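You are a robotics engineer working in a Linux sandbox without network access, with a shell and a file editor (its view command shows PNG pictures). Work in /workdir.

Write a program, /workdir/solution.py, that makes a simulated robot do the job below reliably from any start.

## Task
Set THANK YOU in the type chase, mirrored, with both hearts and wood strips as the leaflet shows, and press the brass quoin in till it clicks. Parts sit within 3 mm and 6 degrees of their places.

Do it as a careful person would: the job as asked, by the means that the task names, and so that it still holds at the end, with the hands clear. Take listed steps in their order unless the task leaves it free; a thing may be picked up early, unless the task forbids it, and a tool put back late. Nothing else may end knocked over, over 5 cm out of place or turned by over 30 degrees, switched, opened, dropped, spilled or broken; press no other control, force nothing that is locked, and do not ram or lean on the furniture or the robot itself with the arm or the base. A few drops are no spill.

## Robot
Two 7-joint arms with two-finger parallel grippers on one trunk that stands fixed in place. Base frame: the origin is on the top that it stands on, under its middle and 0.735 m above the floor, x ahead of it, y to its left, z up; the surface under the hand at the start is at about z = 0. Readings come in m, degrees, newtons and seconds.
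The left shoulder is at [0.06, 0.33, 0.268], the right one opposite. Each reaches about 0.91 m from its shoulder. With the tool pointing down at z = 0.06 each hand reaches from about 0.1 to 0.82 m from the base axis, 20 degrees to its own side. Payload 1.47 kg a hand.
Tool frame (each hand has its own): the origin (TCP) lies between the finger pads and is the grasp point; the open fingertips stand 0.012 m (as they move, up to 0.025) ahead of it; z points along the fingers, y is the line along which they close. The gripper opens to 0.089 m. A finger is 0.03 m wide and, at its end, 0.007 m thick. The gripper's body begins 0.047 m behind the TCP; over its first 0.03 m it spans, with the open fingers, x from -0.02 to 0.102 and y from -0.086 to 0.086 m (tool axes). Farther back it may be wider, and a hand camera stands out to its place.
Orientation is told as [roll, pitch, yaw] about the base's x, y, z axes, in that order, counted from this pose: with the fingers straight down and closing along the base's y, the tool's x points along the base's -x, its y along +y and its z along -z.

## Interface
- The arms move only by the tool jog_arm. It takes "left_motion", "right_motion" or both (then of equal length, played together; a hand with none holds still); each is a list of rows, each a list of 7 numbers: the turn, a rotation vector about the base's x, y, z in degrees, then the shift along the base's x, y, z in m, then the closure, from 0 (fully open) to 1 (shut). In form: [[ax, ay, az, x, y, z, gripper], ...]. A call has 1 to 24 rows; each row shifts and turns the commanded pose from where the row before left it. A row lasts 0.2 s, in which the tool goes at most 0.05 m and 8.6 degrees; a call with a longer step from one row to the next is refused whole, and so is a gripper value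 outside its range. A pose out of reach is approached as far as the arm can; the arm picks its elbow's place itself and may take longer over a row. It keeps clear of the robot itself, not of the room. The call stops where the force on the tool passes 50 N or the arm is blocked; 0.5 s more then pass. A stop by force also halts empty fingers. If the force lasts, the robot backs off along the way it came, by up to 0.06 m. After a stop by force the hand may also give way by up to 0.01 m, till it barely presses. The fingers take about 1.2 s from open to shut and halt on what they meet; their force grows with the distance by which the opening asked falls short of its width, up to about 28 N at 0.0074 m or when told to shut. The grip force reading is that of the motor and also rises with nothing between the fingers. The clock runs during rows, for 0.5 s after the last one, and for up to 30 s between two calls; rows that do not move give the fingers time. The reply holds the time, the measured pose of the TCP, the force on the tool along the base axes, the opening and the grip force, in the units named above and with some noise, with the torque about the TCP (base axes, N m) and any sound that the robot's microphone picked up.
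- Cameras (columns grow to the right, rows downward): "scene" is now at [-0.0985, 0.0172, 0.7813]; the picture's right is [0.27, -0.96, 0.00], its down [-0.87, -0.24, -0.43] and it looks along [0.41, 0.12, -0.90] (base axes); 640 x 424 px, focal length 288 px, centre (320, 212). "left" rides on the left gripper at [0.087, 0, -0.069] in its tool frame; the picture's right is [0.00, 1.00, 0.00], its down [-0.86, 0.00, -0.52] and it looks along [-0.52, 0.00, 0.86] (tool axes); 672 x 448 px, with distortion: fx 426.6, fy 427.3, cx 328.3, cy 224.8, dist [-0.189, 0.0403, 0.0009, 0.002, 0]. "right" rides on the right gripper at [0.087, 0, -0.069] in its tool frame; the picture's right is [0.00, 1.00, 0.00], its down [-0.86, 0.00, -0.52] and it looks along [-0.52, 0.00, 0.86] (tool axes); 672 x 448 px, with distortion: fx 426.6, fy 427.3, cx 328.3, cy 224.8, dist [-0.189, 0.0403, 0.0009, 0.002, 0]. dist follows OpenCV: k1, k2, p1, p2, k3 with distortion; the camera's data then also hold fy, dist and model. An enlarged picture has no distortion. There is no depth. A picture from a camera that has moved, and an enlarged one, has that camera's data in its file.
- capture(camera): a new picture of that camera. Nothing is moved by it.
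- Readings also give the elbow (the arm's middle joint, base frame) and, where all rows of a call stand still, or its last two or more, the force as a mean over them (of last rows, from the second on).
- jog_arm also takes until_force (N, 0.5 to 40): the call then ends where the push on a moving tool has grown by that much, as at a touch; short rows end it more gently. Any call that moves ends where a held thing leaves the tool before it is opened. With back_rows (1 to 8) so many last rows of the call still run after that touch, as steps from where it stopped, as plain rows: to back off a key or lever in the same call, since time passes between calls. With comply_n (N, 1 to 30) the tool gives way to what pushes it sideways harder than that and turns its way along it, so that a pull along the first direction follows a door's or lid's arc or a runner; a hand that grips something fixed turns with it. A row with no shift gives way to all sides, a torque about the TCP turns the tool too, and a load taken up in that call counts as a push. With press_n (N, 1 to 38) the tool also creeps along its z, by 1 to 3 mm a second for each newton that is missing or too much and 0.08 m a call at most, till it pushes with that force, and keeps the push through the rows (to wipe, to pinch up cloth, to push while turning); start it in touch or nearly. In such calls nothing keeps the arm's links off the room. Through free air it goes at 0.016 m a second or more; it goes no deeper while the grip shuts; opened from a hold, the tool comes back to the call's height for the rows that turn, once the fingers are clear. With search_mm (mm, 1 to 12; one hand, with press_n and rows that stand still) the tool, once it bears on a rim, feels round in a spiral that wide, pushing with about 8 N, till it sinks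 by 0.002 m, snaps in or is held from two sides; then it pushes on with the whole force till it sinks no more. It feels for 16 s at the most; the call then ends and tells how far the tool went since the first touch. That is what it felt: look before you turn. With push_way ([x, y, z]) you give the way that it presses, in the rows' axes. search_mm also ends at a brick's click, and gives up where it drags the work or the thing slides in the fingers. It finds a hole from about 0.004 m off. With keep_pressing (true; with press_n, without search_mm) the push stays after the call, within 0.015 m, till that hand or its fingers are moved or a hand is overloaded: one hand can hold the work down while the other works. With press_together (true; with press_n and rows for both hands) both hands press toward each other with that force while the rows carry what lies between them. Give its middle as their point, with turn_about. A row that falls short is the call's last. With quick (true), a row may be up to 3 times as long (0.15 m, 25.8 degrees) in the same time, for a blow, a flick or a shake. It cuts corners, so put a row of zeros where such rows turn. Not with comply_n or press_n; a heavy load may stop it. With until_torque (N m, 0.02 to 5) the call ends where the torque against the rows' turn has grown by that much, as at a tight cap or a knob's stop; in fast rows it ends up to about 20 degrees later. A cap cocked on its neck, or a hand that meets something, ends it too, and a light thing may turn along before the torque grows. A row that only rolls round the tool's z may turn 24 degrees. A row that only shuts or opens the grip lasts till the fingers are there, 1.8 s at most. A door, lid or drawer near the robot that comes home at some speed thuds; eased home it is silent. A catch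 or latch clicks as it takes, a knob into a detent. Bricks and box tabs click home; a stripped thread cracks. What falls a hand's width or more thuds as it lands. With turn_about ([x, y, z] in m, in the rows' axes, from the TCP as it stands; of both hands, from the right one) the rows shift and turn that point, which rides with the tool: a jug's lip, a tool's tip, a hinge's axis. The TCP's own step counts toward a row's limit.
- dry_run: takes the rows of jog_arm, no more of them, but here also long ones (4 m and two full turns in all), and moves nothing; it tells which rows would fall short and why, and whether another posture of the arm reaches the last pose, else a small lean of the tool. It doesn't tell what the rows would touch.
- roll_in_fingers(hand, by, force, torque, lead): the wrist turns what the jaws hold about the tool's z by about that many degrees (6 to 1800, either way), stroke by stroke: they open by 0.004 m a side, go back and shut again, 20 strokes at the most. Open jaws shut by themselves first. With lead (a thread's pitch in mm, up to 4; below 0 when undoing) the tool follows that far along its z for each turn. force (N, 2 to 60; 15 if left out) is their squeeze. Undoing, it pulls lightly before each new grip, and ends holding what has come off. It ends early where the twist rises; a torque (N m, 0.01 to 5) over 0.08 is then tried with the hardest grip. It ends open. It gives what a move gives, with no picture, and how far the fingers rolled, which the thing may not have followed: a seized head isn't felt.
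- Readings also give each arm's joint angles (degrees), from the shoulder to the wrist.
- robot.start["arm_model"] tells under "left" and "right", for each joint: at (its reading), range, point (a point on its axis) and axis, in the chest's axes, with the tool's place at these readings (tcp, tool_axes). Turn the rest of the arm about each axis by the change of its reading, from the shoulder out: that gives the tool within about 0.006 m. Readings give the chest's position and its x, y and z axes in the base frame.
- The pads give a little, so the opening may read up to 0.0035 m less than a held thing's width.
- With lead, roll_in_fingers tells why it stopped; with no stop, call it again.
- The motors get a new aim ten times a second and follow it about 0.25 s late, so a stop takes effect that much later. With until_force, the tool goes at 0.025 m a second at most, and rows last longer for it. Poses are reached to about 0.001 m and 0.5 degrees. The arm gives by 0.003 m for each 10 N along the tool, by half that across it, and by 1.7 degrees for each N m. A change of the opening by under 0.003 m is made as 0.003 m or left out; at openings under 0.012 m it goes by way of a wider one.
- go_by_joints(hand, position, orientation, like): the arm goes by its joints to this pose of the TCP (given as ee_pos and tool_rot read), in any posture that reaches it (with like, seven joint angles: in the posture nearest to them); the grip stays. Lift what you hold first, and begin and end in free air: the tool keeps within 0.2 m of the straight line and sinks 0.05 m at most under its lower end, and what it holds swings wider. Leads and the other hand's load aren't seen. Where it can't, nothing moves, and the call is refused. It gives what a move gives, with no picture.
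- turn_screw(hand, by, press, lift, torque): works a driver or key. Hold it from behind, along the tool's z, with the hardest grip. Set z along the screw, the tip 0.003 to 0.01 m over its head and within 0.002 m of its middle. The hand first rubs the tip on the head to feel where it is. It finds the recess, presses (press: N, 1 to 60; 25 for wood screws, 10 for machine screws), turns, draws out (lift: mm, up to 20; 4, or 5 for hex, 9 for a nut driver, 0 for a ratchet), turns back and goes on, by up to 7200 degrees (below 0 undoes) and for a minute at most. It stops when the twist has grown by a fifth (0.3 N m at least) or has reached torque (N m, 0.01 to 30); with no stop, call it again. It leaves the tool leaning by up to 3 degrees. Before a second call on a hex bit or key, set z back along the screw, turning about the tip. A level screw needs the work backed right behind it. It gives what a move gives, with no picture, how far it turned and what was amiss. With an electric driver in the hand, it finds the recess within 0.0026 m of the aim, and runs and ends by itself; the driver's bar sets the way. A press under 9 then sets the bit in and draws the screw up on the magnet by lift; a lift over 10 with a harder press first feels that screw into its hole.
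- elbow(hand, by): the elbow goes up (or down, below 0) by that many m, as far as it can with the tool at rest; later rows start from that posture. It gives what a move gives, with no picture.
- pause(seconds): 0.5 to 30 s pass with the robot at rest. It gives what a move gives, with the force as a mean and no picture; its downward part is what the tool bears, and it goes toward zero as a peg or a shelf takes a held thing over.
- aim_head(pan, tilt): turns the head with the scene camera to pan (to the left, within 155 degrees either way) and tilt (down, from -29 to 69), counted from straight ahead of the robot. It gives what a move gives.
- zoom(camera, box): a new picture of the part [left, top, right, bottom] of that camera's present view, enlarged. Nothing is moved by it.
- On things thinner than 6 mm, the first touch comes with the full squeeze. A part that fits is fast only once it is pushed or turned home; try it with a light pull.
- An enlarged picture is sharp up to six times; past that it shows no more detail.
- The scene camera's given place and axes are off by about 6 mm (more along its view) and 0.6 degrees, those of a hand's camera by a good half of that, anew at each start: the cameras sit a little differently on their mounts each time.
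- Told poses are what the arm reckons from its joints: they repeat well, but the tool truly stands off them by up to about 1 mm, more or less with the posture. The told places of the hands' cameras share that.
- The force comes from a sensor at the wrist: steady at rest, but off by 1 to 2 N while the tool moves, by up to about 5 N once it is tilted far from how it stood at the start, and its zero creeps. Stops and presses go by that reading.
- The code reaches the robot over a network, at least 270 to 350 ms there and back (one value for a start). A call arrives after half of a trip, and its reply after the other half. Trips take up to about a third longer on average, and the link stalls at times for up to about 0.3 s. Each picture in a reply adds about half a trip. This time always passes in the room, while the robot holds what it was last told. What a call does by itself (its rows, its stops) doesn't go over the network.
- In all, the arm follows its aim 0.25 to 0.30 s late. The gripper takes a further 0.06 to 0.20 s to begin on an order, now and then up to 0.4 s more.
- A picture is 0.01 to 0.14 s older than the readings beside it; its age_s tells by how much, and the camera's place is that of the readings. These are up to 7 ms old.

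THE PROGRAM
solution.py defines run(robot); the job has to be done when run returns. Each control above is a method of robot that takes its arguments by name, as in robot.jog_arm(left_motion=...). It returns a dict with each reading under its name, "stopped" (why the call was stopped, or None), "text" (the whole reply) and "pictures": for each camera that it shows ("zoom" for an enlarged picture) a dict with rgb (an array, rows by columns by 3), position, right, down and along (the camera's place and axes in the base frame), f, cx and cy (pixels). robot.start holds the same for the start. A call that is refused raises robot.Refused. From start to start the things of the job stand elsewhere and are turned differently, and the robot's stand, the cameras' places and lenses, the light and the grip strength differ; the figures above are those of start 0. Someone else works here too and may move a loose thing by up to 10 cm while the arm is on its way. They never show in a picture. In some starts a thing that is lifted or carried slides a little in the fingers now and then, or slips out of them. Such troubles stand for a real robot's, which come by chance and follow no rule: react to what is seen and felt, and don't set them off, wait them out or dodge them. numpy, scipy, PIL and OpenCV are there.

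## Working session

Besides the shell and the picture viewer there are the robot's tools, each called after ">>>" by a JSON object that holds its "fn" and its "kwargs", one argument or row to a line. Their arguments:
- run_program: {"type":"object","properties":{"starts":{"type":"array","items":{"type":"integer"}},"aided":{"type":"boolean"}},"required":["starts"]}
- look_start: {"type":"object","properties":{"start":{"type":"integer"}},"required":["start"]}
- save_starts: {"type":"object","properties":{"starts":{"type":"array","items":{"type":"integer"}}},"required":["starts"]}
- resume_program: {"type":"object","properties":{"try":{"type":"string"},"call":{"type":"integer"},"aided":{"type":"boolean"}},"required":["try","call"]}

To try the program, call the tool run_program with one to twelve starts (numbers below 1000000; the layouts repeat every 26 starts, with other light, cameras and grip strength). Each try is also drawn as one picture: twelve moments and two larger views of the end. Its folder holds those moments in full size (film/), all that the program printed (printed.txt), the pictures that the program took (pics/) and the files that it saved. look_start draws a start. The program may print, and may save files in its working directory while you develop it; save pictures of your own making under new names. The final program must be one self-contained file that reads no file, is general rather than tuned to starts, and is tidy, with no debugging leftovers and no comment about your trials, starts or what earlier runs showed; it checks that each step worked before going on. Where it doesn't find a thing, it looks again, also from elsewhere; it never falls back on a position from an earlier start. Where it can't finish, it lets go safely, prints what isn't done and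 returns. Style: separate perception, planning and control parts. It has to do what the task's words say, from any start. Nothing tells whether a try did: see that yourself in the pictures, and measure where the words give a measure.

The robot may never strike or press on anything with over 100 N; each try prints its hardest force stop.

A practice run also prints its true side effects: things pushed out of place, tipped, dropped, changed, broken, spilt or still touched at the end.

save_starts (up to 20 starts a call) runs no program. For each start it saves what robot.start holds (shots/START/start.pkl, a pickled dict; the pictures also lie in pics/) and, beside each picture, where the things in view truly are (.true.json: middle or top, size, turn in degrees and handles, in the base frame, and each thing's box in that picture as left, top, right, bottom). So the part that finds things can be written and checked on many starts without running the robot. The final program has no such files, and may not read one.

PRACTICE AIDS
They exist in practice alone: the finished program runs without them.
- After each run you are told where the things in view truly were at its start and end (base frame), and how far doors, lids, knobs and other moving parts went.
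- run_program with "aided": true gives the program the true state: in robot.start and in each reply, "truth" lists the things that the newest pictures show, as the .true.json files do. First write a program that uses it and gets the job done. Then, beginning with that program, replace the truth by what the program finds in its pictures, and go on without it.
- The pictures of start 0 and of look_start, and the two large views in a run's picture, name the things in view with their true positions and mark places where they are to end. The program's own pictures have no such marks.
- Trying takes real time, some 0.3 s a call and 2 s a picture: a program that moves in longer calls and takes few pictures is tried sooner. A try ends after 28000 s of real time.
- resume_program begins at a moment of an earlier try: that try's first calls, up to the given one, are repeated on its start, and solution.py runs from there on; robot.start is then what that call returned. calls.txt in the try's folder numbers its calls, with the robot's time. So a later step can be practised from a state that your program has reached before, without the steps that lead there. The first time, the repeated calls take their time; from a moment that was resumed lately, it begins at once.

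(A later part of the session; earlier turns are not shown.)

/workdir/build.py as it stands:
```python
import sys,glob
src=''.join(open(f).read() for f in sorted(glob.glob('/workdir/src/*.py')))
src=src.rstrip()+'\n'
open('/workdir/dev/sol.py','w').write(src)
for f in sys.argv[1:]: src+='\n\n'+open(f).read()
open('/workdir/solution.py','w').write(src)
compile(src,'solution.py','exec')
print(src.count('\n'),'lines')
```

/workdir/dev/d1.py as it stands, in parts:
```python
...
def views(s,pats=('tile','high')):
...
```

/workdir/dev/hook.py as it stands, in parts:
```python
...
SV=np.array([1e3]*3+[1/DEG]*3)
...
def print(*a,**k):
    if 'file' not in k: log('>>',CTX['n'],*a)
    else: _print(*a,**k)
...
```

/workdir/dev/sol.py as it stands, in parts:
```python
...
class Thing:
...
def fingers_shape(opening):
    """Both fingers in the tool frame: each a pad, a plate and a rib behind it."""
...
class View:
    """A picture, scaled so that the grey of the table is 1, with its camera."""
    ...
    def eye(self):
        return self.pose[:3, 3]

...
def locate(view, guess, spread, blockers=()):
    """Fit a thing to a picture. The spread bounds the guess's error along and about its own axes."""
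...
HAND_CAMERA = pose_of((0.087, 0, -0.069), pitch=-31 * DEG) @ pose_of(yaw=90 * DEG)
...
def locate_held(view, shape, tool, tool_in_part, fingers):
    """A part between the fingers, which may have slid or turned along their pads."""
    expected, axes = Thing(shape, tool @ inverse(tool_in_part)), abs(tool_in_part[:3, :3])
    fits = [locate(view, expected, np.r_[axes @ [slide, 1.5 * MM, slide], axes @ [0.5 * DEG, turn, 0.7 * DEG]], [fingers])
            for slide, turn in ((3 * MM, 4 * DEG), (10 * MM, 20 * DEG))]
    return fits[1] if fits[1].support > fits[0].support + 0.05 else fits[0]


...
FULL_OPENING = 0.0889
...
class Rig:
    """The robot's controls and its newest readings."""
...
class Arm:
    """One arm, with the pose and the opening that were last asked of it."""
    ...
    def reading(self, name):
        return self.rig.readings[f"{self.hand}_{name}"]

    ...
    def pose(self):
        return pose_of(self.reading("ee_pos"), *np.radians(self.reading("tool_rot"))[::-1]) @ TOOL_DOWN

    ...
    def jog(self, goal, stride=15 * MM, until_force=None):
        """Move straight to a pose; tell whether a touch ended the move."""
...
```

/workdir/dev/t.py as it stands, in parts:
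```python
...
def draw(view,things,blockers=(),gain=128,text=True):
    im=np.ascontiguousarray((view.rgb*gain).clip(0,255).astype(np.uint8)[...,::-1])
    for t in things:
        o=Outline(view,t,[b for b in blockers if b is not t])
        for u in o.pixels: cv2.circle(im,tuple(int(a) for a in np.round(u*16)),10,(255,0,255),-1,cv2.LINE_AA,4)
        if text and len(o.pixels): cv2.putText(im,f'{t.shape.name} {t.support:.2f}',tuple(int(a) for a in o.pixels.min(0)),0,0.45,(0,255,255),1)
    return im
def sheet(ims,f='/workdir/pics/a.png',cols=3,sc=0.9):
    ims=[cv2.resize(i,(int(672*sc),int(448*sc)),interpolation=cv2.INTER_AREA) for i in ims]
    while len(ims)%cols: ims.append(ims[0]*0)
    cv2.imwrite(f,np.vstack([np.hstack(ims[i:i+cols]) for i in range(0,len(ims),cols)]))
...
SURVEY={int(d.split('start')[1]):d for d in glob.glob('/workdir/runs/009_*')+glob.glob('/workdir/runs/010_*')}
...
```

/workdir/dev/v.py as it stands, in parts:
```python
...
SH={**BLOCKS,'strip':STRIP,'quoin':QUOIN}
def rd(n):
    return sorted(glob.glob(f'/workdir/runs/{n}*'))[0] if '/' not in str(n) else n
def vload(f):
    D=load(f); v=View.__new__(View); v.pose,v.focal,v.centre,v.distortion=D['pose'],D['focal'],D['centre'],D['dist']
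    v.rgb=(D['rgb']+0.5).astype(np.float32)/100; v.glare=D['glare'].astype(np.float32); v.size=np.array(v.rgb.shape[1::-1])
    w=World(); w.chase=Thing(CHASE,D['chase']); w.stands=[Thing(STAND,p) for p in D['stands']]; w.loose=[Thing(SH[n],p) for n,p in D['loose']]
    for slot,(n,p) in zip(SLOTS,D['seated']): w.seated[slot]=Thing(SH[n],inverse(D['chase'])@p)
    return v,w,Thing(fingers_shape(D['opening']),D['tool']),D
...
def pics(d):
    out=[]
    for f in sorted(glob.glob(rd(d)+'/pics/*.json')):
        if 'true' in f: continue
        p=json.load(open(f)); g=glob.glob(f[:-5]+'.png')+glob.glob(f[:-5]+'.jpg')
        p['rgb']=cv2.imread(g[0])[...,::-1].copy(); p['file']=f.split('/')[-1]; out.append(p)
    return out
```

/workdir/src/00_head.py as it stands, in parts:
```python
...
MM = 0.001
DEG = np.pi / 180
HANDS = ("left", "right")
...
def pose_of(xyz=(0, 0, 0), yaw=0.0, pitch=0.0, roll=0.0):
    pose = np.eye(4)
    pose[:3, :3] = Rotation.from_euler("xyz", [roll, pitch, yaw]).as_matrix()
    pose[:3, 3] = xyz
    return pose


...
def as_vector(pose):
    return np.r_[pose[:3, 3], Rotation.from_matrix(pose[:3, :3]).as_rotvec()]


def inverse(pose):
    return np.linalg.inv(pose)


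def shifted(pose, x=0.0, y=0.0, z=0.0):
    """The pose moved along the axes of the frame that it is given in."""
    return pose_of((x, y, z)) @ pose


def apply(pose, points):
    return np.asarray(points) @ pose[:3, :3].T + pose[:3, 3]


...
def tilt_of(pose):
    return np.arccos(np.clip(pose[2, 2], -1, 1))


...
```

View /workdir/pics/a.png

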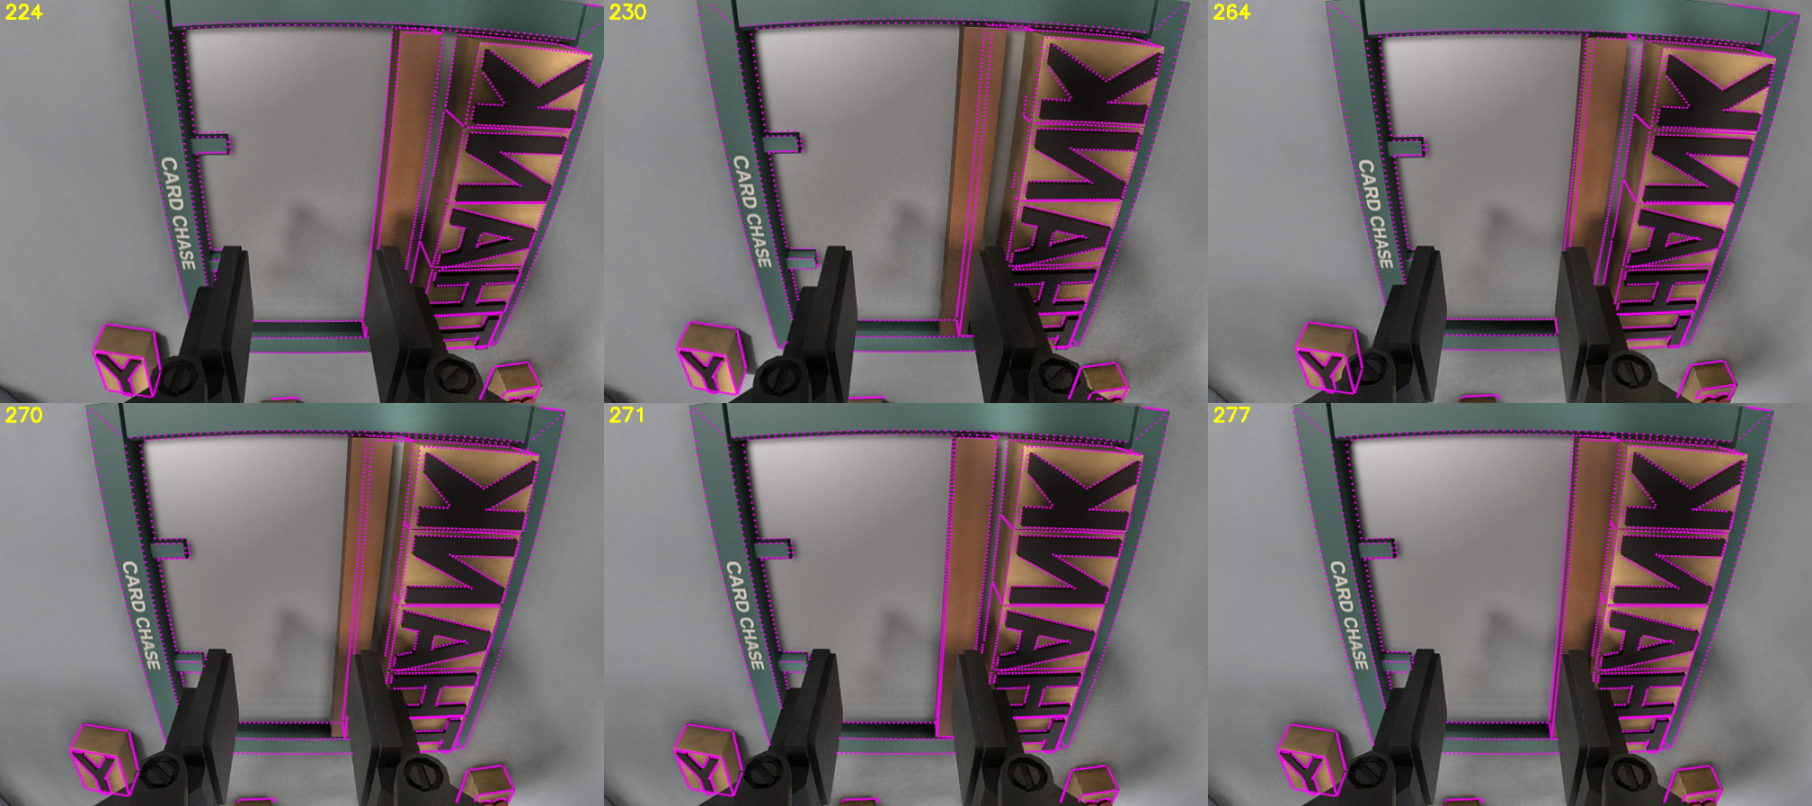

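```bash
cd /workdir; cat > dev/x1.py <<'E'


def run(robot):
    rig=Rig(robot); arm=Arm(rig,'right'); arm.aimed_opening=0.038
    C=[None]
    def show(tag):
        r=robot.capture(camera='right'); T=r['truth']
        c=[t for t in T if 'chase' in t['name']]
        if c: C[0]=pose_of((*c[0]['centre'][:2],0),np.radians(c[0]['yaw']))
        P=inverse(C[0])
        print(tag,(apply(P,arm.pose[:3,3])*1e3).round(1),round(arm.opening*1e3,1),(P[:3,:3]@arm.reading('contact_force')).round(1),[((apply(P,t['centre'])*1e3).round(1).tolist(),t['tilt']) for t in T if 'strip' in t['name'] and np.linalg.norm(np.array(t['centre'][:2])-C[0][:2,3])<0.1])
    show('start')
    way=C[0][:3,1]
    for k in range(4):
        t=arm.jog(shifted(arm.aim,*way*4*MM),MM,4.0); show(f'push {t}')
    arm.jog(shifted(arm.aim,*-way*2*MM)); show('back')
    for k in range(3):
        arm.jog(shifted(arm.aim,z=6*MM)); show('up')
E
python3 build.py dev/x1.py
```

```text
2207 lines
```

>>> {"fn": "resume_program", "kwargs": {
  "try": "025_start1",
  "call": 226,
  "aided": true
}}

```text
start 1: the program ran to its end; ended at 477 s after 17 calls; force stops 0; side effects: none; picture: runs/026_start1/film.png
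truly, at the start (base frame, m): type chase middle [0.308, -0.231, 0.009], turned -161.0 degrees; letter t type block middle [0.095, 0.07, 0.012], turned -104.0 degrees; letter h type block middle [0.391, -0.526, 0.012], turned -37.0 degrees; letter a type block middle [0.334, 0.017, 0.012], turned -80.0 degrees; letter n type block middle [0.135, -0.42, 0.012], turned -157.0 degrees; letter k type block middle [0.087, -0.027, 0.012], turned 85.0 degrees; wood furniture strip middle [0.206, 0.01, 0.006], turned 8.0 degrees; heart type block middle [0.203, -0.397, 0.012], turned -67.0 degrees; letter y type block middle [0.159, -0.143, 0.012], turned -78.0 degrees; letter o type block middle [0.346, -0.434, 0.012], turned 66.0 degrees; letter u type block middle [0.152, 0.139, 0.012], turned 145.0 degrees; heart type block middle [0.119, -0.255, 0.012], turned -64.0 degrees; wood furniture strip middle [0.143, -0.529, 0.006], turned -58.0 degrees; brass spring quoin middle [0.437, 0.111, 0.009], turned -89.0 degrees; type leaflet middle [0.534, -0.32, 0.133], turned -90.0 degrees; chipboard spacer middle [0.395, 0.175, 0.011], turned -90.0 degrees
truly, at the end (base frame, m): type chase middle [0.308, -0.231, 0.009], turned -161.0 degrees; letter t type block middle [0.268, -0.297, 0.02], turned -161.0 degrees; letter h type block middle [0.294, -0.288, 0.02], turned 19.0 degrees; letter a type block middle [0.322, -0.278, 0.02], turned -161.0 degrees; letter n type block middle [0.352, -0.267, 0.02], turned -161.0 degrees; letter k type block middle [0.379, -0.258, 0.02], turned -161.0 degrees; wood furniture strip middle [0.315, -0.252, 0.015], turned 19.0 degrees; heart type block middle [0.203, -0.397, 0.012], turned -67.0 degrees; letter y type block middle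 [0.159, -0.143, 0.012], turned -78.0 degrees; letter o type block middle [0.346, -0.434, 0.012], turned 66.0 degrees; letter u type block middle [0.152, 0.139, 0.012], turned 145.0 degrees; heart type block middle [0.119, -0.255, 0.012], turned -64.0 degrees; brass spring quoin middle [0.437, 0.111, 0.009], turned -89.0 degrees; type leaflet middle [0.534, -0.32, 0.133], turned -90.0 degrees; chipboard spacer middle [0.395, 0.175, 0.011], turned -90.0 degrees; spacer rest middle [0.395, 0.198, 0.005], turned -90.0 degrees
start [ -1.4 -24.7  36.9] 38.0 [-0.2 -0.3  0.4] [([-1.1, 12.0, 14.0], 0)]
push False [ -0.9 -20.1  36.9] 38.0 [-0.5 -0.6  0. ] [([-1.4, 14.2, 14.0], 0)]
push False [ -0.8 -16.5  37.1] 38.0 [-0.  -0.4  0.1] [([-1.4, 17.4, 14.0], 0)]
push False [ -0.5 -12.8  37.1] 38.0 [-0.1 -0.7  0.5] [([-1.4, 20.6, 14.0], 0)]
push False [-0.7 -9.5 37. ] 38.0 [ 0.8 -2.1  2.2] [([-1.4, 20.6, 14.0], 0)]
back [ -0.7 -11.4  37.6] 38.0 [ 0.3 -1.9  2.8] [([-1.4, 20.6, 14.0], 0)]
up [ -0.  -11.7  42.7] 37.5 [ 0.2 -2.2 -0.4] [([-1.4, 20.6, 18.0], 2)]
up [ -0.3 -12.   48.8] 37.5 [ 0.  -2.  -0.1] [([-0.4, 20.2, 23.0], 15)]
up [ -0.3 -11.2  55.1] 38.0 [ 0.3 -0.2  0.5] [([0.2, 22.1, 15.0], 90)]
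```

```bash
cd /workdir/dev; cat > m1.py <<'E'
from v import *
P=[p for p in pics(sys.argv[1]) if 'right' in p['file']]
ims=[]
for p in P[:2]:
    v=View(p,HAND_CAMERA); f=locate(v,Thing(fingers_shape(FULL_OPENING),np.eye(4)),[0.01]*3+[0.6*DEG]*3)
    print(p['file'],as_vector(f.pose)*SV,f.support); ims.append(draw(v,[f]))
for n in (124,356):
    v,w,fg,D=vload(f'{rd(sys.argv[1])}/v{n}.pkl'); ims.append(draw(v,[fg,w.chase,Thing(SH[D['held'][0]],D['held'][1])]))
sheet(ims,cols=2,sc=1.2)
E
python3 m1.py 025_start2
```

```text
000_right.json [ 3.28 -3.02 -8.13 -0.03 -0.04 -0.01] 0.8186528497409327
050_right.json [-1.   -0.04 -3.19  0.2   0.01 -0.09] 0.5082872928176796
```

View /workdir/pics/a.png

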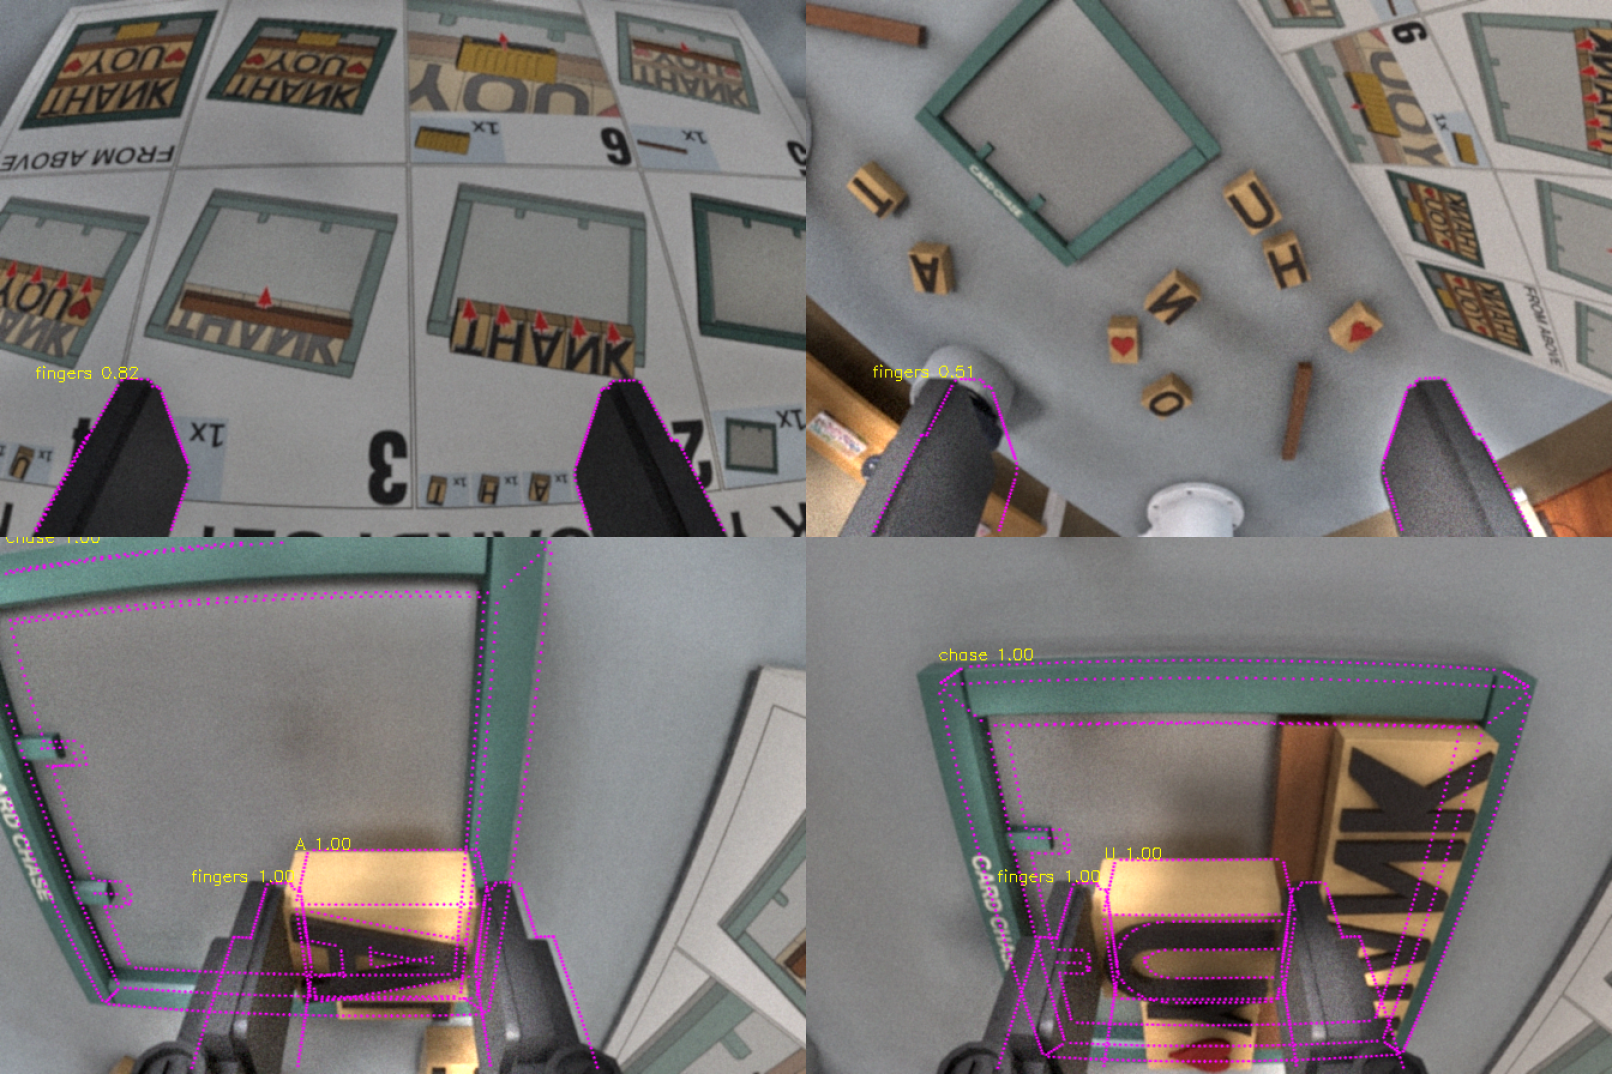

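```bash
cd /workdir/dev; python3 - <<'E'
from v import *
for k in (0,5): print(k,[p['file'] for p in pics(SURVEY[k])])
E
ls ../runs | tr '\n' ' '; du -sh ../runs
```

```text
0 ['000_left.json', '000_right.json', '000_scene.json', '010_scene.json', '011_zoom.json', '012_zoom.json', '013_zoom.json', '014_zoom.json', '015_zoom.json', '018_left.json', '020_left.json', '023_zoom.json', '026_left.json', '034_right.json', '036_right.json', '039_zoom.json', '042_right.json']
5 ['000_left.json', '000_right.json', '000_scene.json', '012_scene.json', '013_zoom.json', '014_zoom.json', '015_zoom.json', '016_zoom.json', '017_zoom.json', '019_left.json', '022_left.json', '024_zoom.json', '028_left.json', '034_right.json', '037_right.json', '039_zoom.json', '043_right.json']
002_start1 004_start0 005_start0 006_start0 007_start0 008_start20 008_start25 009_start0 010_start1 010_start10 010_start12 010_start14 010_start17 010_start20 010_start22 010_start24 010_start25 010_start3 010_start5 010_start8 011_start4 012_start2 013_start2 014_start2 015_start2 016_start2 017_start2 018_start2 019_start2 020_start2 021_start2 022_start2 023_start1 023_start3 024_start2 025_start1 025_start2 026_start1 944M	../runs
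```

```bash
cd /workdir/dev; cat > m2.py <<'E'
from v import *
import copy
F=Thing(fingers_shape(FULL_OPENING),np.eye(4)); SP=[0.01]*3+[0.6*DEG]*3
def merged(views,how):
    v=copy.copy(views[0]); v.rgb=how([w.rgb.clip(max=1.2) for w in views],axis=0).astype(np.float32); return v
runs=list(SURVEY.values())+[rd(x) for x in ('025_start1','025_start2','023_start3','011')]
for d in runs:
  for hand in HANDS:
    P=[p for p in pics(d) if hand in p['file']][:4 if d in SURVEY.values() else 2]
    V=[View(p,HAND_CAMERA) for p in P]
    s=[locate(v,F,SP) for v in V]; ref=locate(merged(V,np.mean),F,SP)
    m=[locate(merged(V[:2],h),F,SP) for h in (np.mean,np.max)]
    e=lambda f:'%.1f/%.2f'%(np.linalg.norm(f.pose[:3,3]-ref.pose[:3,3])*1e3,f.support)
    print(d.split('/')[-1],hand[0],(as_vector(ref.pose)*SV).round(1),'%.2f'%ref.support,'|',*map(e,s),'|',*map(e,m))
E
python3 m2.py
```

```text
009_start0 l [ 2.5 -1.2 -4.9  0.  -0.1  0. ] 0.99 | 0.0/0.91 0.0/0.96 0.0/0.90 0.0/0.82 | 0.0/0.97 0.0/0.97
009_start0 r [-0.4 -0.6  0.7 -0.  -0.  -0. ] 0.97 | 0.1/0.91 0.0/0.90 0.0/0.86 0.1/0.87 | 0.1/0.96 0.0/0.94
010_start25 l [ 4.   3.5  3.8  0.3 -0.  -0.1] 0.91 | 0.1/0.86 0.1/0.91 0.1/0.80 0.3/0.78 | 0.1/0.89 0.1/0.92
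010_start25 r [ 6.7 -1.6 -7.2 -0.2 -0.1  0.1] 0.98 | 0.0/0.98 0.0/0.92 0.0/0.92 0.1/0.85 | 0.0/0.94 0.1/0.95
010_start5 l [-2.8 -0.3  5.4 -0.   0.   0.1] 0.94 | 0.1/0.94 0.1/0.94 0.1/0.81 0.4/0.85 | 0.1/0.94 0.1/0.94
010_start5 r [ 1.2 -4.   2.8 -0.3 -0.1  0.3] 0.94 | 0.1/0.93 0.1/0.67 0.1/0.82 0.2/0.80 | 0.2/0.92 0.0/0.89
010_start10 l [ 0.   2.2 -2.4  0.1 -0.  -0.1] 0.98 | 0.0/0.97 0.0/0.99 0.0/0.85 0.1/0.89 | 0.0/0.98 0.0/0.98
010_start10 r [-1.1 -1.2  0.2 -0.1  0.   0.1] 0.97 | 0.1/0.95 0.1/0.95 0.1/0.86 0.1/0.90 | 0.1/0.97 0.1/0.97
010_start22 l [-0.2 -0.5 -0.3 -0.4  0.   0.3] 0.97 | 0.0/0.95 0.0/0.95 0.0/0.84 0.1/0.83 | 0.0/0.96 0.1/0.96
010_start22 r [ 4.5  2.3 -2.6 -0.2 -0.1  0.2] 0.89 | 0.2/0.89 0.2/0.87 0.2/0.77 0.8/0.82 | 0.2/0.89 0.2/0.89
010_start17 l [ 6.8 -1.3 -2.7 -0.2 -0.1  0.1] 0.96 | 0.1/0.87 0.1/0.87 0.0/0.76 0.4/0.72 | 0.1/0.90 0.2/0.95
010_start17 r [-3.5 -2.4  3.2  0.1 -0.  -0.2] 0.95 | 0.0/0.92 0.0/0.82 0.0/0.80 0.0/0.84 | 0.0/0.95 0.0/0.94
010_start20 l [-3.4  0.3  5.4 -0.  -0.  -0. ] 0.93 | 0.0/0.90 0.0/0.94 0.1/0.89 0.0/0.82 | 0.0/0.94 0.0/0.93
010_start20 r [-4.  -1.6  5.1 -0.2 -0.1  0.2] 0.93 | 0.2/0.91 0.1/0.95 0.1/0.90 0.7/0.89 | 0.2/0.95 0.2/0.94
010_start3 l [ 2.3 -0.6 -0.9  0.2 -0.  -0.1] 0.95 | 0.1/0.93 8.3/0.42 0.0/0.81 0.1/0.70 | 0.0/0.89 0.1/0.82
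010_start3 r [-3.8  0.4  5.4  0.1 -0.1 -0.2] 0.94 | 0.0/0.93 0.0/0.81 0.1/0.73 0.1/0.76 | 0.0/0.93 0.0/0.90
010_start14 l [-2.  -4.8 -1.6 -0.1 -0.1  0.1] 0.98 | 0.0/0.93 0.0/0.70 0.0/0.85 0.0/0.80 | 0.0/0.89 0.1/0.88
010_start14 r [-0.1 -4.6 -4.5 -0.2 -0.   0.2] 0.98 | 0.1/0.95 0.2/0.88 0.2/0.74 0.1/0.84 | 0.0/0.99 0.0/0.98
010_start12 l [ 0.5 -2.3  0.   0.1 -0.1  0. ] 0.98 | 0.1/0.95 0.0/0.95 0.0/0.82 0.0/0.87 | 0.0/0.97 0.0/0.97
010_start12 r [ 1.3  3.  -0.5 -0.1 -0.  -0. ] 0.96 | 0.1/0.89 0.0/0.96 0.0/0.86 0.1/0.92 | 0.0/0.95 0.1/0.94
010_start24 l [-1.8 -1.1  5.1 -0.  -0.1  0. ] 0.94 | 0.0/0.92 6.1/0.39 0.0/0.79 0.2/0.76 | 0.1/0.94 0.1/0.89
010_start24 r [-2.7  1.1 -2.   0.1 -0.1 -0.1] 0.99 | 0.1/0.96 0.0/0.98 0.1/0.81 0.4/0.84 | 0.1/0.99 0.1/0.98
010_start8 l [ 3.5 -0.6 -5.  -0.1 -0.   0. ] 0.98 | 0.0/0.95 0.0/0.73 0.1/0.84 0.1/0.80 | 0.1/0.95 0.1/0.85
010_start8 r [ 0.8  2.7 -0.  -0.1 -0.1 -0. ] 0.96 | 0.0/0.87 0.0/0.92 0.0/0.83 0.0/0.87 | 0.0/0.95 0.0/0.96
010_start1 l [-1.6 -0.8  3.6 -0.2 -0.1  0.1] 0.95 | 0.1/0.93 0.1/0.94 0.1/0.82 0.4/0.81 | 0.1/0.95 0.1/0.95
010_start1 r [ 1.9  4.8 -0.7 -0.1 -0.1  0. ] 0.90 | 0.0/0.88 0.0/0.88 0.0/0.78 0.0/0.86 | 0.0/0.90 0.0/0.91
025_start1 l [-1.5 -0.9  3.5 -0.2 -0.   0.1] 0.95 | 0.0/0.93 0.0/0.78 | 0.0/0.95 0.1/0.95
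025_start1 r [ 1.9  4.8 -0.7 -0.1 -0.1  0. ] 0.87 | 0.0/0.88 0.1/0.75 | 0.0/0.87 0.0/0.90
025_start2 l [ 1.2  1.9 -0.2  0.3 -0.1 -0.2] 0.95 | 0.1/0.92 0.0/0.80 | 0.0/0.95 0.1/0.95
025_start2 r [ 3.3 -3.  -8.1 -0.1  0.  -0. ] 0.85 | 0.0/0.82 7.2/0.51 | 0.0/0.85 0.1/0.91
023_start3 l [ 2.3 -0.6 -0.9  0.2 -0.  -0.1] 0.94 | 0.0/0.93 5.9/0.44 | 0.0/0.94 0.0/0.95
023_start3 r [-3.8  0.4  5.4  0.1 -0.  -0.1] 0.90 | 0.1/0.93 0.1/0.74 | 0.0/0.90 0.1/0.85
011_start4 l [-1.7  0.5  0.5 -0.3 -0.1  0.2] 0.90 | 0.0/0.90 | 0.0/0.90 0.0/0.90
011_start4 r [-5.5  0.4  3.1 -0.3 -0.   0.2] 0.90 | 0.0/0.90 | 0.0/0.90 0.0/0.90
```

```bash
cd /workdir/dev; cat > h1.py <<'E'
from v import *
ims=[]
for a in sys.argv[1:]:
    r,n=a.split(':'); v,w,fg,D=vload(f'{rd(r)}/v{int(n):03d}.pkl'); H=Thing(SH[D['held'][0]],D['held'][1])
    f=locate_held(v,H.shape,D['tool'],inverse(H.pose)@D['tool'],fg)
    print(a,as_vector(inverse(H.pose)@f.pose)*SV,f.support,[(np.array(t['centre'])-H.centre)*1e3 for t in D['truth'] or [] if np.linalg.norm(t['centre']-H.centre)<0.02],[t['tilt'] for t in D['truth'] or [] if np.linalg.norm(t['centre']-H.centre)<0.02],tilt_of(H.pose)/DEG)
    for T in (H,f): ims.append(draw(v,[T],[fg])[200:,150:522])
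sheet(ims,cols=4,sc=0.7)
E
python3 h1.py 025_start1:383 025_start1:182 025_start2:538 025_start2:599 025_start2:447 025_start2:61
```

```text
025_start1:383 [-0.52 -3.9  -6.69  9.96  0.03  0.07] 0.32413793103448274 [array([ 2.87,  2.44, -5.91])] [27] 0.19992431547739595
025_start1:182 [-0.02  1.35 -0.    0.57 -0.04  0.05] 0.47368421052631576 [array([-0.49,  0.1 ,  1.39])] [0] 0.35674613460480137
025_start2:538 [ 0.68 -2.74  4.6   0.13  0.21 -0.03] 0.7384615384615385 [array([ 0.69, -5.11,  1.25])] [0] 0.22360670692600848
025_start2:599 [-3.79 -2.65 -1.09  0.06  5.06  0.1 ] 0.6581196581196581 [array([ 0.64, -0.11,  0.16])] [0] 0.28284242527886183
025_start2:447 [-1.   -0.01 -3.86  0.02  2.55  0.01] 0.8774509803921569 [array([-0.23, -0.26, -1.63])] [3] 0.14142132033507324
025_start2:61 [ 0.04  0.75  1.14 -0.25 -0.02  0.03] 0.6082474226804123 [array([ 0.15, -1.01,  2.19])] [0] 0.21791019725169425
```

View /workdir/pics/a.png

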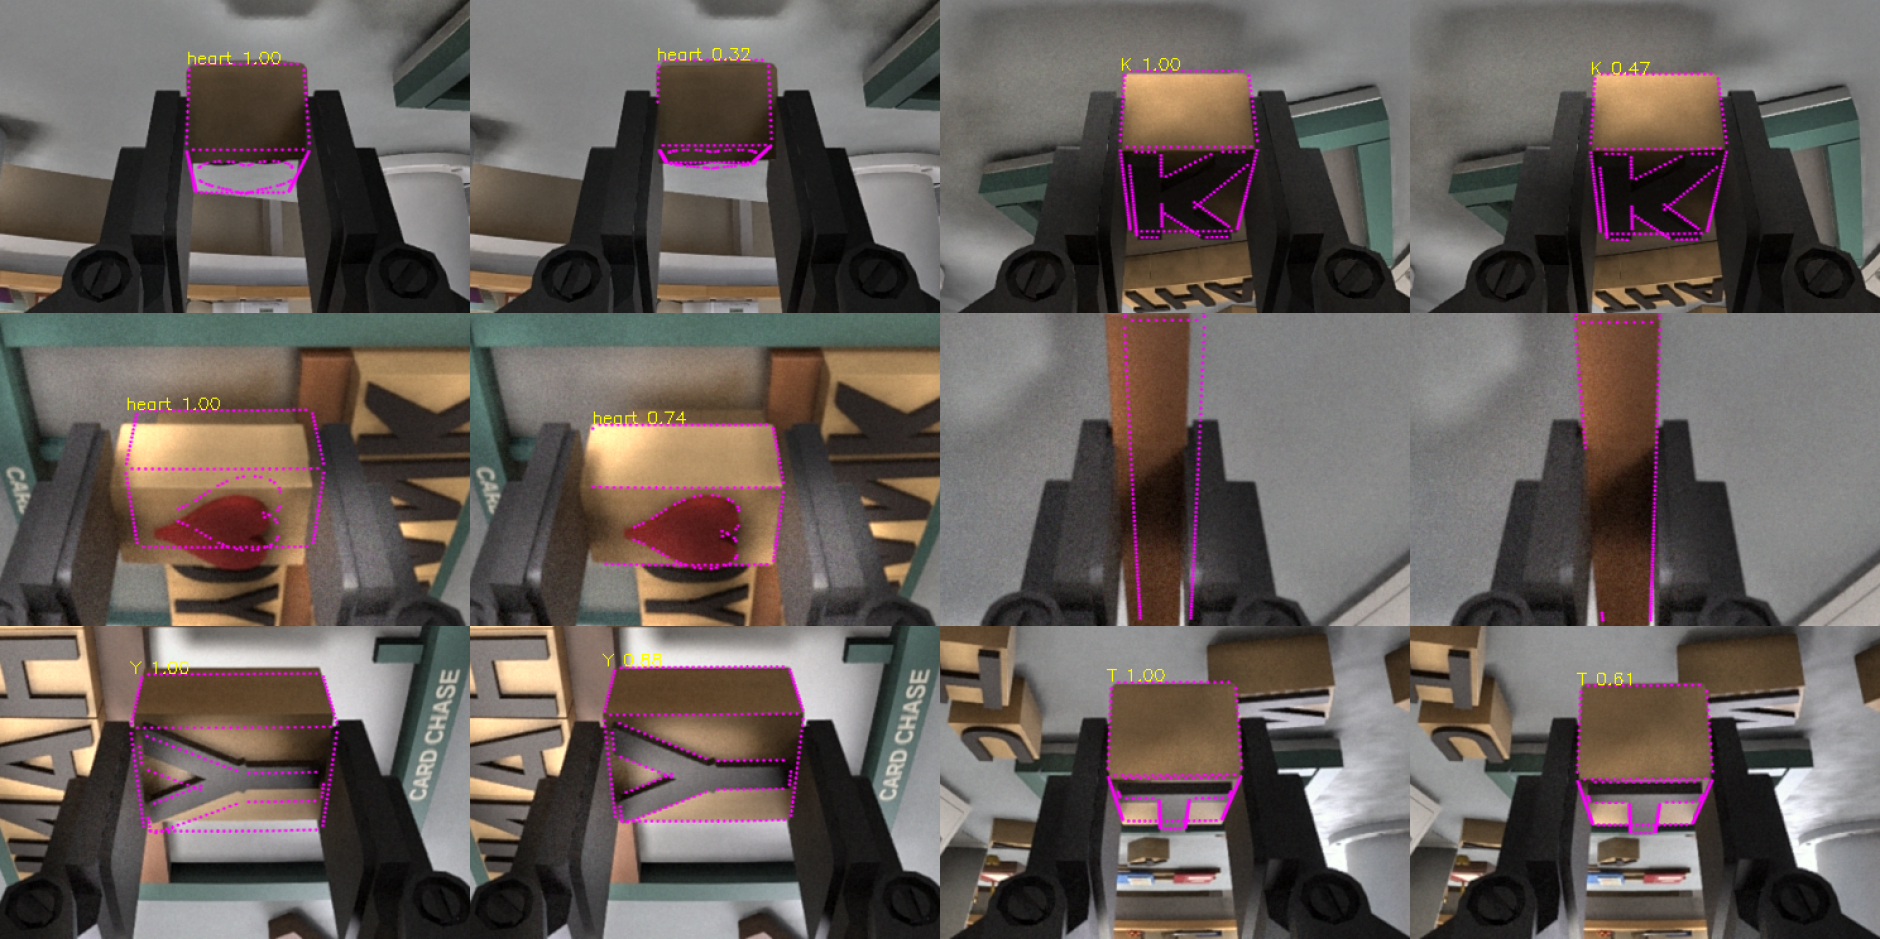

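```bash
cd /workdir; cat src/22_fallen.py; cat src/32_grips.py
```

```text
# =============================================================================
# Perception: finding a part that has fallen
# =============================================================================

ANY_WAY = np.array([3 * MM, 3 * MM, 3 * MM, 6 * DEG, 6 * DEG, 6 * DEG])
SIDE_RESTS = [pose_of(**{axis: angle}) for axis in ("pitch", "roll") for angle in both(np.pi / 2)]
RESTS = [np.eye(4), *SIDE_RESTS, pose_of(roll=np.pi)]


def tones(rgb):
    """How well colours suit wood or brass, ink, and the table or the chase."""
    logs = np.log(rgb + 0.03)
    red, warmth, brightness = logs[..., 0] - logs[..., 1], logs[..., 0] - logs[..., 2], rgb[..., 1]
    crimson, green = ramp(red, 0.6, 0.8), ramp(-red, 0.04, 0.15)
    warm = ramp(warmth, 0.15, 0.3) * (1 - crimson) * ramp(brightness, 0.06, 0.14)
    ink = np.maximum(ramp(brightness, 0.6, 0.35) * (1 - green), crimson)
    cool = np.maximum(ramp(brightness, 0.15, 0.4), green) * (1 - crimson)
    return np.stack([warm, (1 - warm) * ink, (1 - warm) * cool], -1)


class Clues:
    """What a view shows around a place that the known things do not explain, mapped onto the table."""

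    CELL, HALF = 1.25 * MM, 150

    def __init__(self, view, centre, things, blockers):
        self.eye, self.origin = view.eye, centre[:2] - self.HALF * self.CELL
        ticks = np.arange(2 * self.HALF + 1) * self.CELL
        self.ground = np.stack([*np.meshgrid(self.origin[0] + ticks, self.origin[1] + ticks), np.zeros((len(ticks),) * 2)], -1)
        pixels, rays = view.project(self.ground), self.ground - view.eye
        seen = np.maximum(tones(sample(cv2.GaussianBlur(view.rgb, (0, 0), 1), pixels)), sample(view.glare, pixels)[..., None])
        self.depth, self.heights, expected = np.ones(rays.shape[:2]), np.zeros(rays.shape[:2]), np.full(rays.shape[:2], 2)
        for thing in things:
            lengths = ray_lengths(view.eye, rays, thing)
            nearer = lengths < self.depth
            self.depth[nearer] = lengths[nearer]
            met = apply(inverse(thing.pose), view.eye + lengths[nearer, None] * rays[nearer])
            expected[nearer] = thing.shape.inked(met) if thing.shape in PARTS else 2
            self.heights = np.maximum(self.heights, 1 - ray_lengths(self.ground + [0, 0, 1], np.array([0, 0, -1.0]), thing))
            if thing.shape is CHASE:
                inside = (abs(apply(inverse(thing.pose), self.ground)[..., :2]) < CHASE.size[:2] / 2).all(-1)
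                self.heights = np.maximum(self.heights, inside * CHASE_FLOOR)
        self.heights = cv2.erode(self.heights, np.ones((3, 3)))
        shown = view.shows(pixels) & ~hidden(self.ground, view.eye, blockers)
        self.gains = (seen[..., :2] - np.take_along_axis(seen, expected[..., None], -1)) * shown[..., None]

    def cells(self, places):
        column, row = np.moveaxis(((places - self.origin) / self.CELL).round().clip(0, 2 * self.HALF).astype(int), -1, 0)
        return row, column

    def likely_places(self, shape):
        """The middles of the largest unexplained patches."""
        side = int(np.sqrt(shape.size[0] * shape.size[1]) / self.CELL)
        density = cv2.blur(self.gains.max(-1).astype(np.float32), (side, side))
        density *= np.exp(-(np.linalg.norm(self.ground - self.ground[self.HALF, self.HALF], axis=-1) / 0.15) ** 2)
        places = []
        while len(places) < 2 and density.max() > 0.04:
            spot = self.ground[np.unravel_index(density.argmax(), density.shape)]
            places.append((spot + (self.eye - spot) * 0.02 / self.eye[2])[:2])
            density[np.linalg.norm(self.ground - spot, axis=-1) < shape.size.max()] = 0
        return places

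    def rate(self, shape, turns, places, spacing):
        """Lay a shape down in many ways; return the poses and how much of the picture each explains."""
        middles, normals = shape.skin(spacing)
        poses = np.tile(np.eye(4), (len(places), 1, 1))
        poses[:, :3, :3] = turns
        poses[:, :3, 3] = np.c_[places, np.zeros(len(places))] - turns[:, :, 2] * shape.size[2] / 2
        points = middles @ turns.swapaxes(1, 2) + poses[:, None, :3, 3]
        rise = (self.heights[self.cells(points[..., :2])] - points[..., 2]).max(1)
        poses[:, 2, 3] += rise
        rays = points + rise[:, None, None] * [0, 0, 1] - self.eye
        share = (-rays[..., 2] / self.eye[2]).clip(0.1)
        row, column = self.cells(self.eye[:2] + rays[..., :2] / share[..., None])
        areas = -((normals @ turns.swapaxes(1, 2)) * rays).sum(-1) / self.eye[2] / share ** 3
        areas *= (areas > 0) & (share < self.depth[row, column] + 0.01)
        return poses, (areas * self.gains[row, column, shape.inked(middles).astype(int)]).sum(1)

    def best_pose(self, shape, rest, place, random):
        """The pose near a place that explains most with about that face down, and how much it explains."""
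        count = 600
        turns = Rotation.from_rotvec(random.uniform(0, 2 * np.pi, (count, 1)) * [0, 0, 1]).as_matrix() @ rest[:3, :3]
        places, tilts = np.tile(place, (count, 1)), random.random((count, 1)) < 0.6
        for reach in (1, 0.6, 0.4, 0.25, 0.15, 0.08):
            steps = random.normal(size=(count, 5)) * reach * (np.arange(count) >= 20)[:, None]
            swings = steps[:, :3] * 20 * DEG * np.c_[tilts, tilts, np.ones(count)] * np.minimum(0.06 / shape.size.max(), 1) ** 0.5
            flips = Rotation.from_rotvec((random.random((count, 1)) < 0.15) * [0, 0, np.pi]).as_matrix()
            turns = Rotation.from_rotvec(swings).as_matrix() @ turns @ flips
            places = places + steps[:, 3:] * 0.2 * shape.size.max()
            poses, gains = self.rate(shape, turns, places, 3 * MM if reach < 0.5 and shape is not STRIP else 5 * MM)
            best = np.resize(np.argsort(-gains)[:20], count)
            turns, places, tilts = turns[best], places[best], tilts[best]
        return poses[best[0]], gains[best[0]]


def find_fallen(view, part, things, blockers):
    """A part near where it was lost, whichever way it lies on the table or on the things. None if it is not seen."""
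    shape, clues, random = part.shape, Clues(view, part.centre, things, blockers), np.random.default_rng(0)
    rests = [RESTS[0], RESTS[3]] if shape is STRIP else RESTS
    guesses = [clues.best_pose(shape, rest, place, random) for place in clues.likely_places(shape) for rest in rests]
    best, best_merit = None, 0.15 * shape.size[0] * shape.size[1]
    for pose, gain in guesses:
        found = locate(view, Thing(shape, pose), ANY_WAY, [*things, *blockers])
        if found.support > FAIR_SUPPORT and gain * found.support > best_merit:
            best, best_merit = found, gain * found.support
    return best


# =============================================================================
# Planning: grips
# =============================================================================

FINGER_HALF_WIDTH = 16 * MM
FINGER_THICKNESS = 7 * MM
FINGER_PLAY = 4 * MM            # between an open finger and the part
MOST_LEAN = 50 * DEG
MOST_CAMERA_LEAN = 30 * DEG     # toward the side where the camera stands out


def lean_of(tool):
    return tilt_of(tool @ TOOL_DOWN)


def excess_lean(tool):
    return max(lean_of(tool) - (MOST_CAMERA_LEAN if tool[2, 0] < -0.3 else MOST_LEAN), 0)


def finger_ends(opening):
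    """Points on the ends of both fingers, in the tool frame."""
    across = np.linspace(-FINGER_HALF_WIDTH, FINGER_HALF_WIDTH, 9)
    points = np.vstack([block_of(across, (0, FINGER_THICKNESS), (0, -8 * MM, -16 * MM, -26 * MM)),
                        block_of(across[2:-2], [2 * FINGER_THICKNESS], (-10 * MM, -18 * MM))])
    points += [0, opening / 2, fingertip(opening)]
    return np.vstack([points, points * [1, -1, 1]])


def hand_gap(tool, opening, things):
    """The smallest gap between a hand and the things or the table, also on its way down."""
    palm, fingers = palm_spheres(opening), finger_ends(opening)
    points = apply(tool, np.vstack([palm[:, :3], fingers]))
    radii = np.r_[palm[:, 3] + 4 * MM, np.zeros(len(fingers))]
    near = [thing for thing in things if apart(thing.pose, tool) < 0.25]
    points = points + way_up(tool) * np.array([0, 8 * MM, 16 * MM])[:, None, None]
    return (np.min([points[..., 2] + MM] + [thing.distances(points) for thing in near], axis=0) - radii).min()


def way_up(tool):
    """The steepest direction in which open fingers pass along a part's faces."""
    return unit([0, 0, 1] - tool[2, 1] * tool[:3, 1])


@dataclass(eq=False)
class Grip:
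    tool: np.ndarray    # the tool's pose in the part
    width: float
    cost: float = 0.0

    @classmethod
    def at(cls, shape, tips, cost=0.0):
        """The grip with the fingertips' middle at a pose in the part, whose z points back along the fingers."""
        width = abs(tips[:3, 1]) @ shape.size
        return cls(tips @ pose_of((0, 0, fingertip(width))) @ TOOL_DOWN, width, cost)

    @property
    def opening(self):
        return self.width + 2 * FINGER_PLAY

    def load(self, shape):
        """The held part as spheres in the tool frame. They are undersized, as it needs less room than the hand."""
        x, y, z = shape.size
        points = block_of(np.linspace(-x / 2, x / 2, 2 + int(x / 0.025)), both(y / 2), (0, z))
        return np.c_[apply(inverse(self.tool), points), np.full(len(points), -10 * MM)]

    def pad_area(self, shape):
        """How much of a pad bears on the part."""
        pad = block_of(np.arange(-14, 15, 2) * MM, [0], fingertip(self.width) - np.arange(1, 25, 2) * MM)
        return (Thing(shape, np.eye(4)).distances(apply(self.tool, pad)) < 0).sum() * (2 * MM) ** 2

    def landing(self, shape, rest):
        """How to let a part go over the origin so that it comes to rest; the hand may have to leave it tilted."""
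        tool = rest @ self.tool
        part = Thing(shape, nudge(np.r_[0, 0, 0, unit(np.cross(tool[:3, 2], [0, 0, -1])) * excess_lean(tool)]) @ rest)
        fingers = apply(part.pose @ self.tool, finger_ends(self.opening))
        return shifted(part.pose, *-part.centre[:2], -min(part.bottom, fingers[:, 2].min() - 2 * MM))


def setting_grips(shape):
    """Shallow grips that leave the fingers above the chase's walls and clear of the block set before."""
    if shape.glyph:
        tips = (shape.size[0] / 2 - FINGER_HALF_WIDTH - 2 * MM, 0, shape.size[2] - 7 * MM)
    else:
        tips = (0, 0, shape.size[2] - 5.5 * MM)
    quarters = range(4) if shape is QUOIN else (0, 2)
    return [Grip.at(shape, pose_of(tips, quarter * np.pi / 2), 0.3 * (quarter % 2)) for quarter in quarters]


def moving_grips(part):
    """Grips from all sides on a part as it lies, the plainest first; they serve to bring it to a better place."""
    shape, grips = part.shape, []
    closings = [pose_of(yaw=quarter * np.pi / 2) for quarter in range(4)] + SIDE_RESTS[2:]
    sides = (0, 1, -1, 1.5, -1.5, 2, -2) if shape is STRIP else (0, 1, -1)
    for closing, pitch, side, shallow in itertools.product(closings, np.arange(24) * 15 * DEG, sides, (0, 1)):
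        across = shape.size * (abs(closing[:3, 1]) < 0.5)
        offset = side * 0.2 * across * (np.arange(3) == across.argmax())
        tips = shifted(closing @ pose_of(pitch=pitch), *offset + [0, 0, shape.size[2] / 2])
        tool = part.pose @ tips @ TOOL_DOWN
        if across.sum() < shape.size.sum() - 0.05 or excess_lean(tool) > 2 * DEG:
            continue
        deepest = apply(part.pose @ Grip.at(shape, tips).tool, finger_ends(shape.size.sum() - across.sum()))[:, 2].min()
        surface = (shape.size / 2 / (abs(tips[:3, 2]) + 1e-9)).min()
        back = max(surface - 10 * MM, (part.bottom + 4 * MM - deepest) / -tool[2, 2]) + shallow * 3 * MM
        grip = Grip.at(shape, tips @ pose_of((0, 0, back)), lean_of(tool) + 0.4 * abs(side) + 0.3 * shallow)
        if grip.pad_area(shape) > 45 * MM ** 2:
            grips.append(grip)
    return sorted(grips, key=lambda grip: grip.cost)


def best_rest(part, grip):
    """The pose in which a grip can leave a part: upright, or on a side if it lies face down. None if there is none."""
    rests, most_tilt = (SIDE_RESTS, 20 * DEG) if tilt_of(part.pose) > 120 * DEG else ([np.eye(4)], 41 * DEG)
    rest = min(rests, key=lambda rest: excess_lean(rest @ grip.tool))
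    return rest if excess_lean(rest @ grip.tool) < most_tilt else None
```

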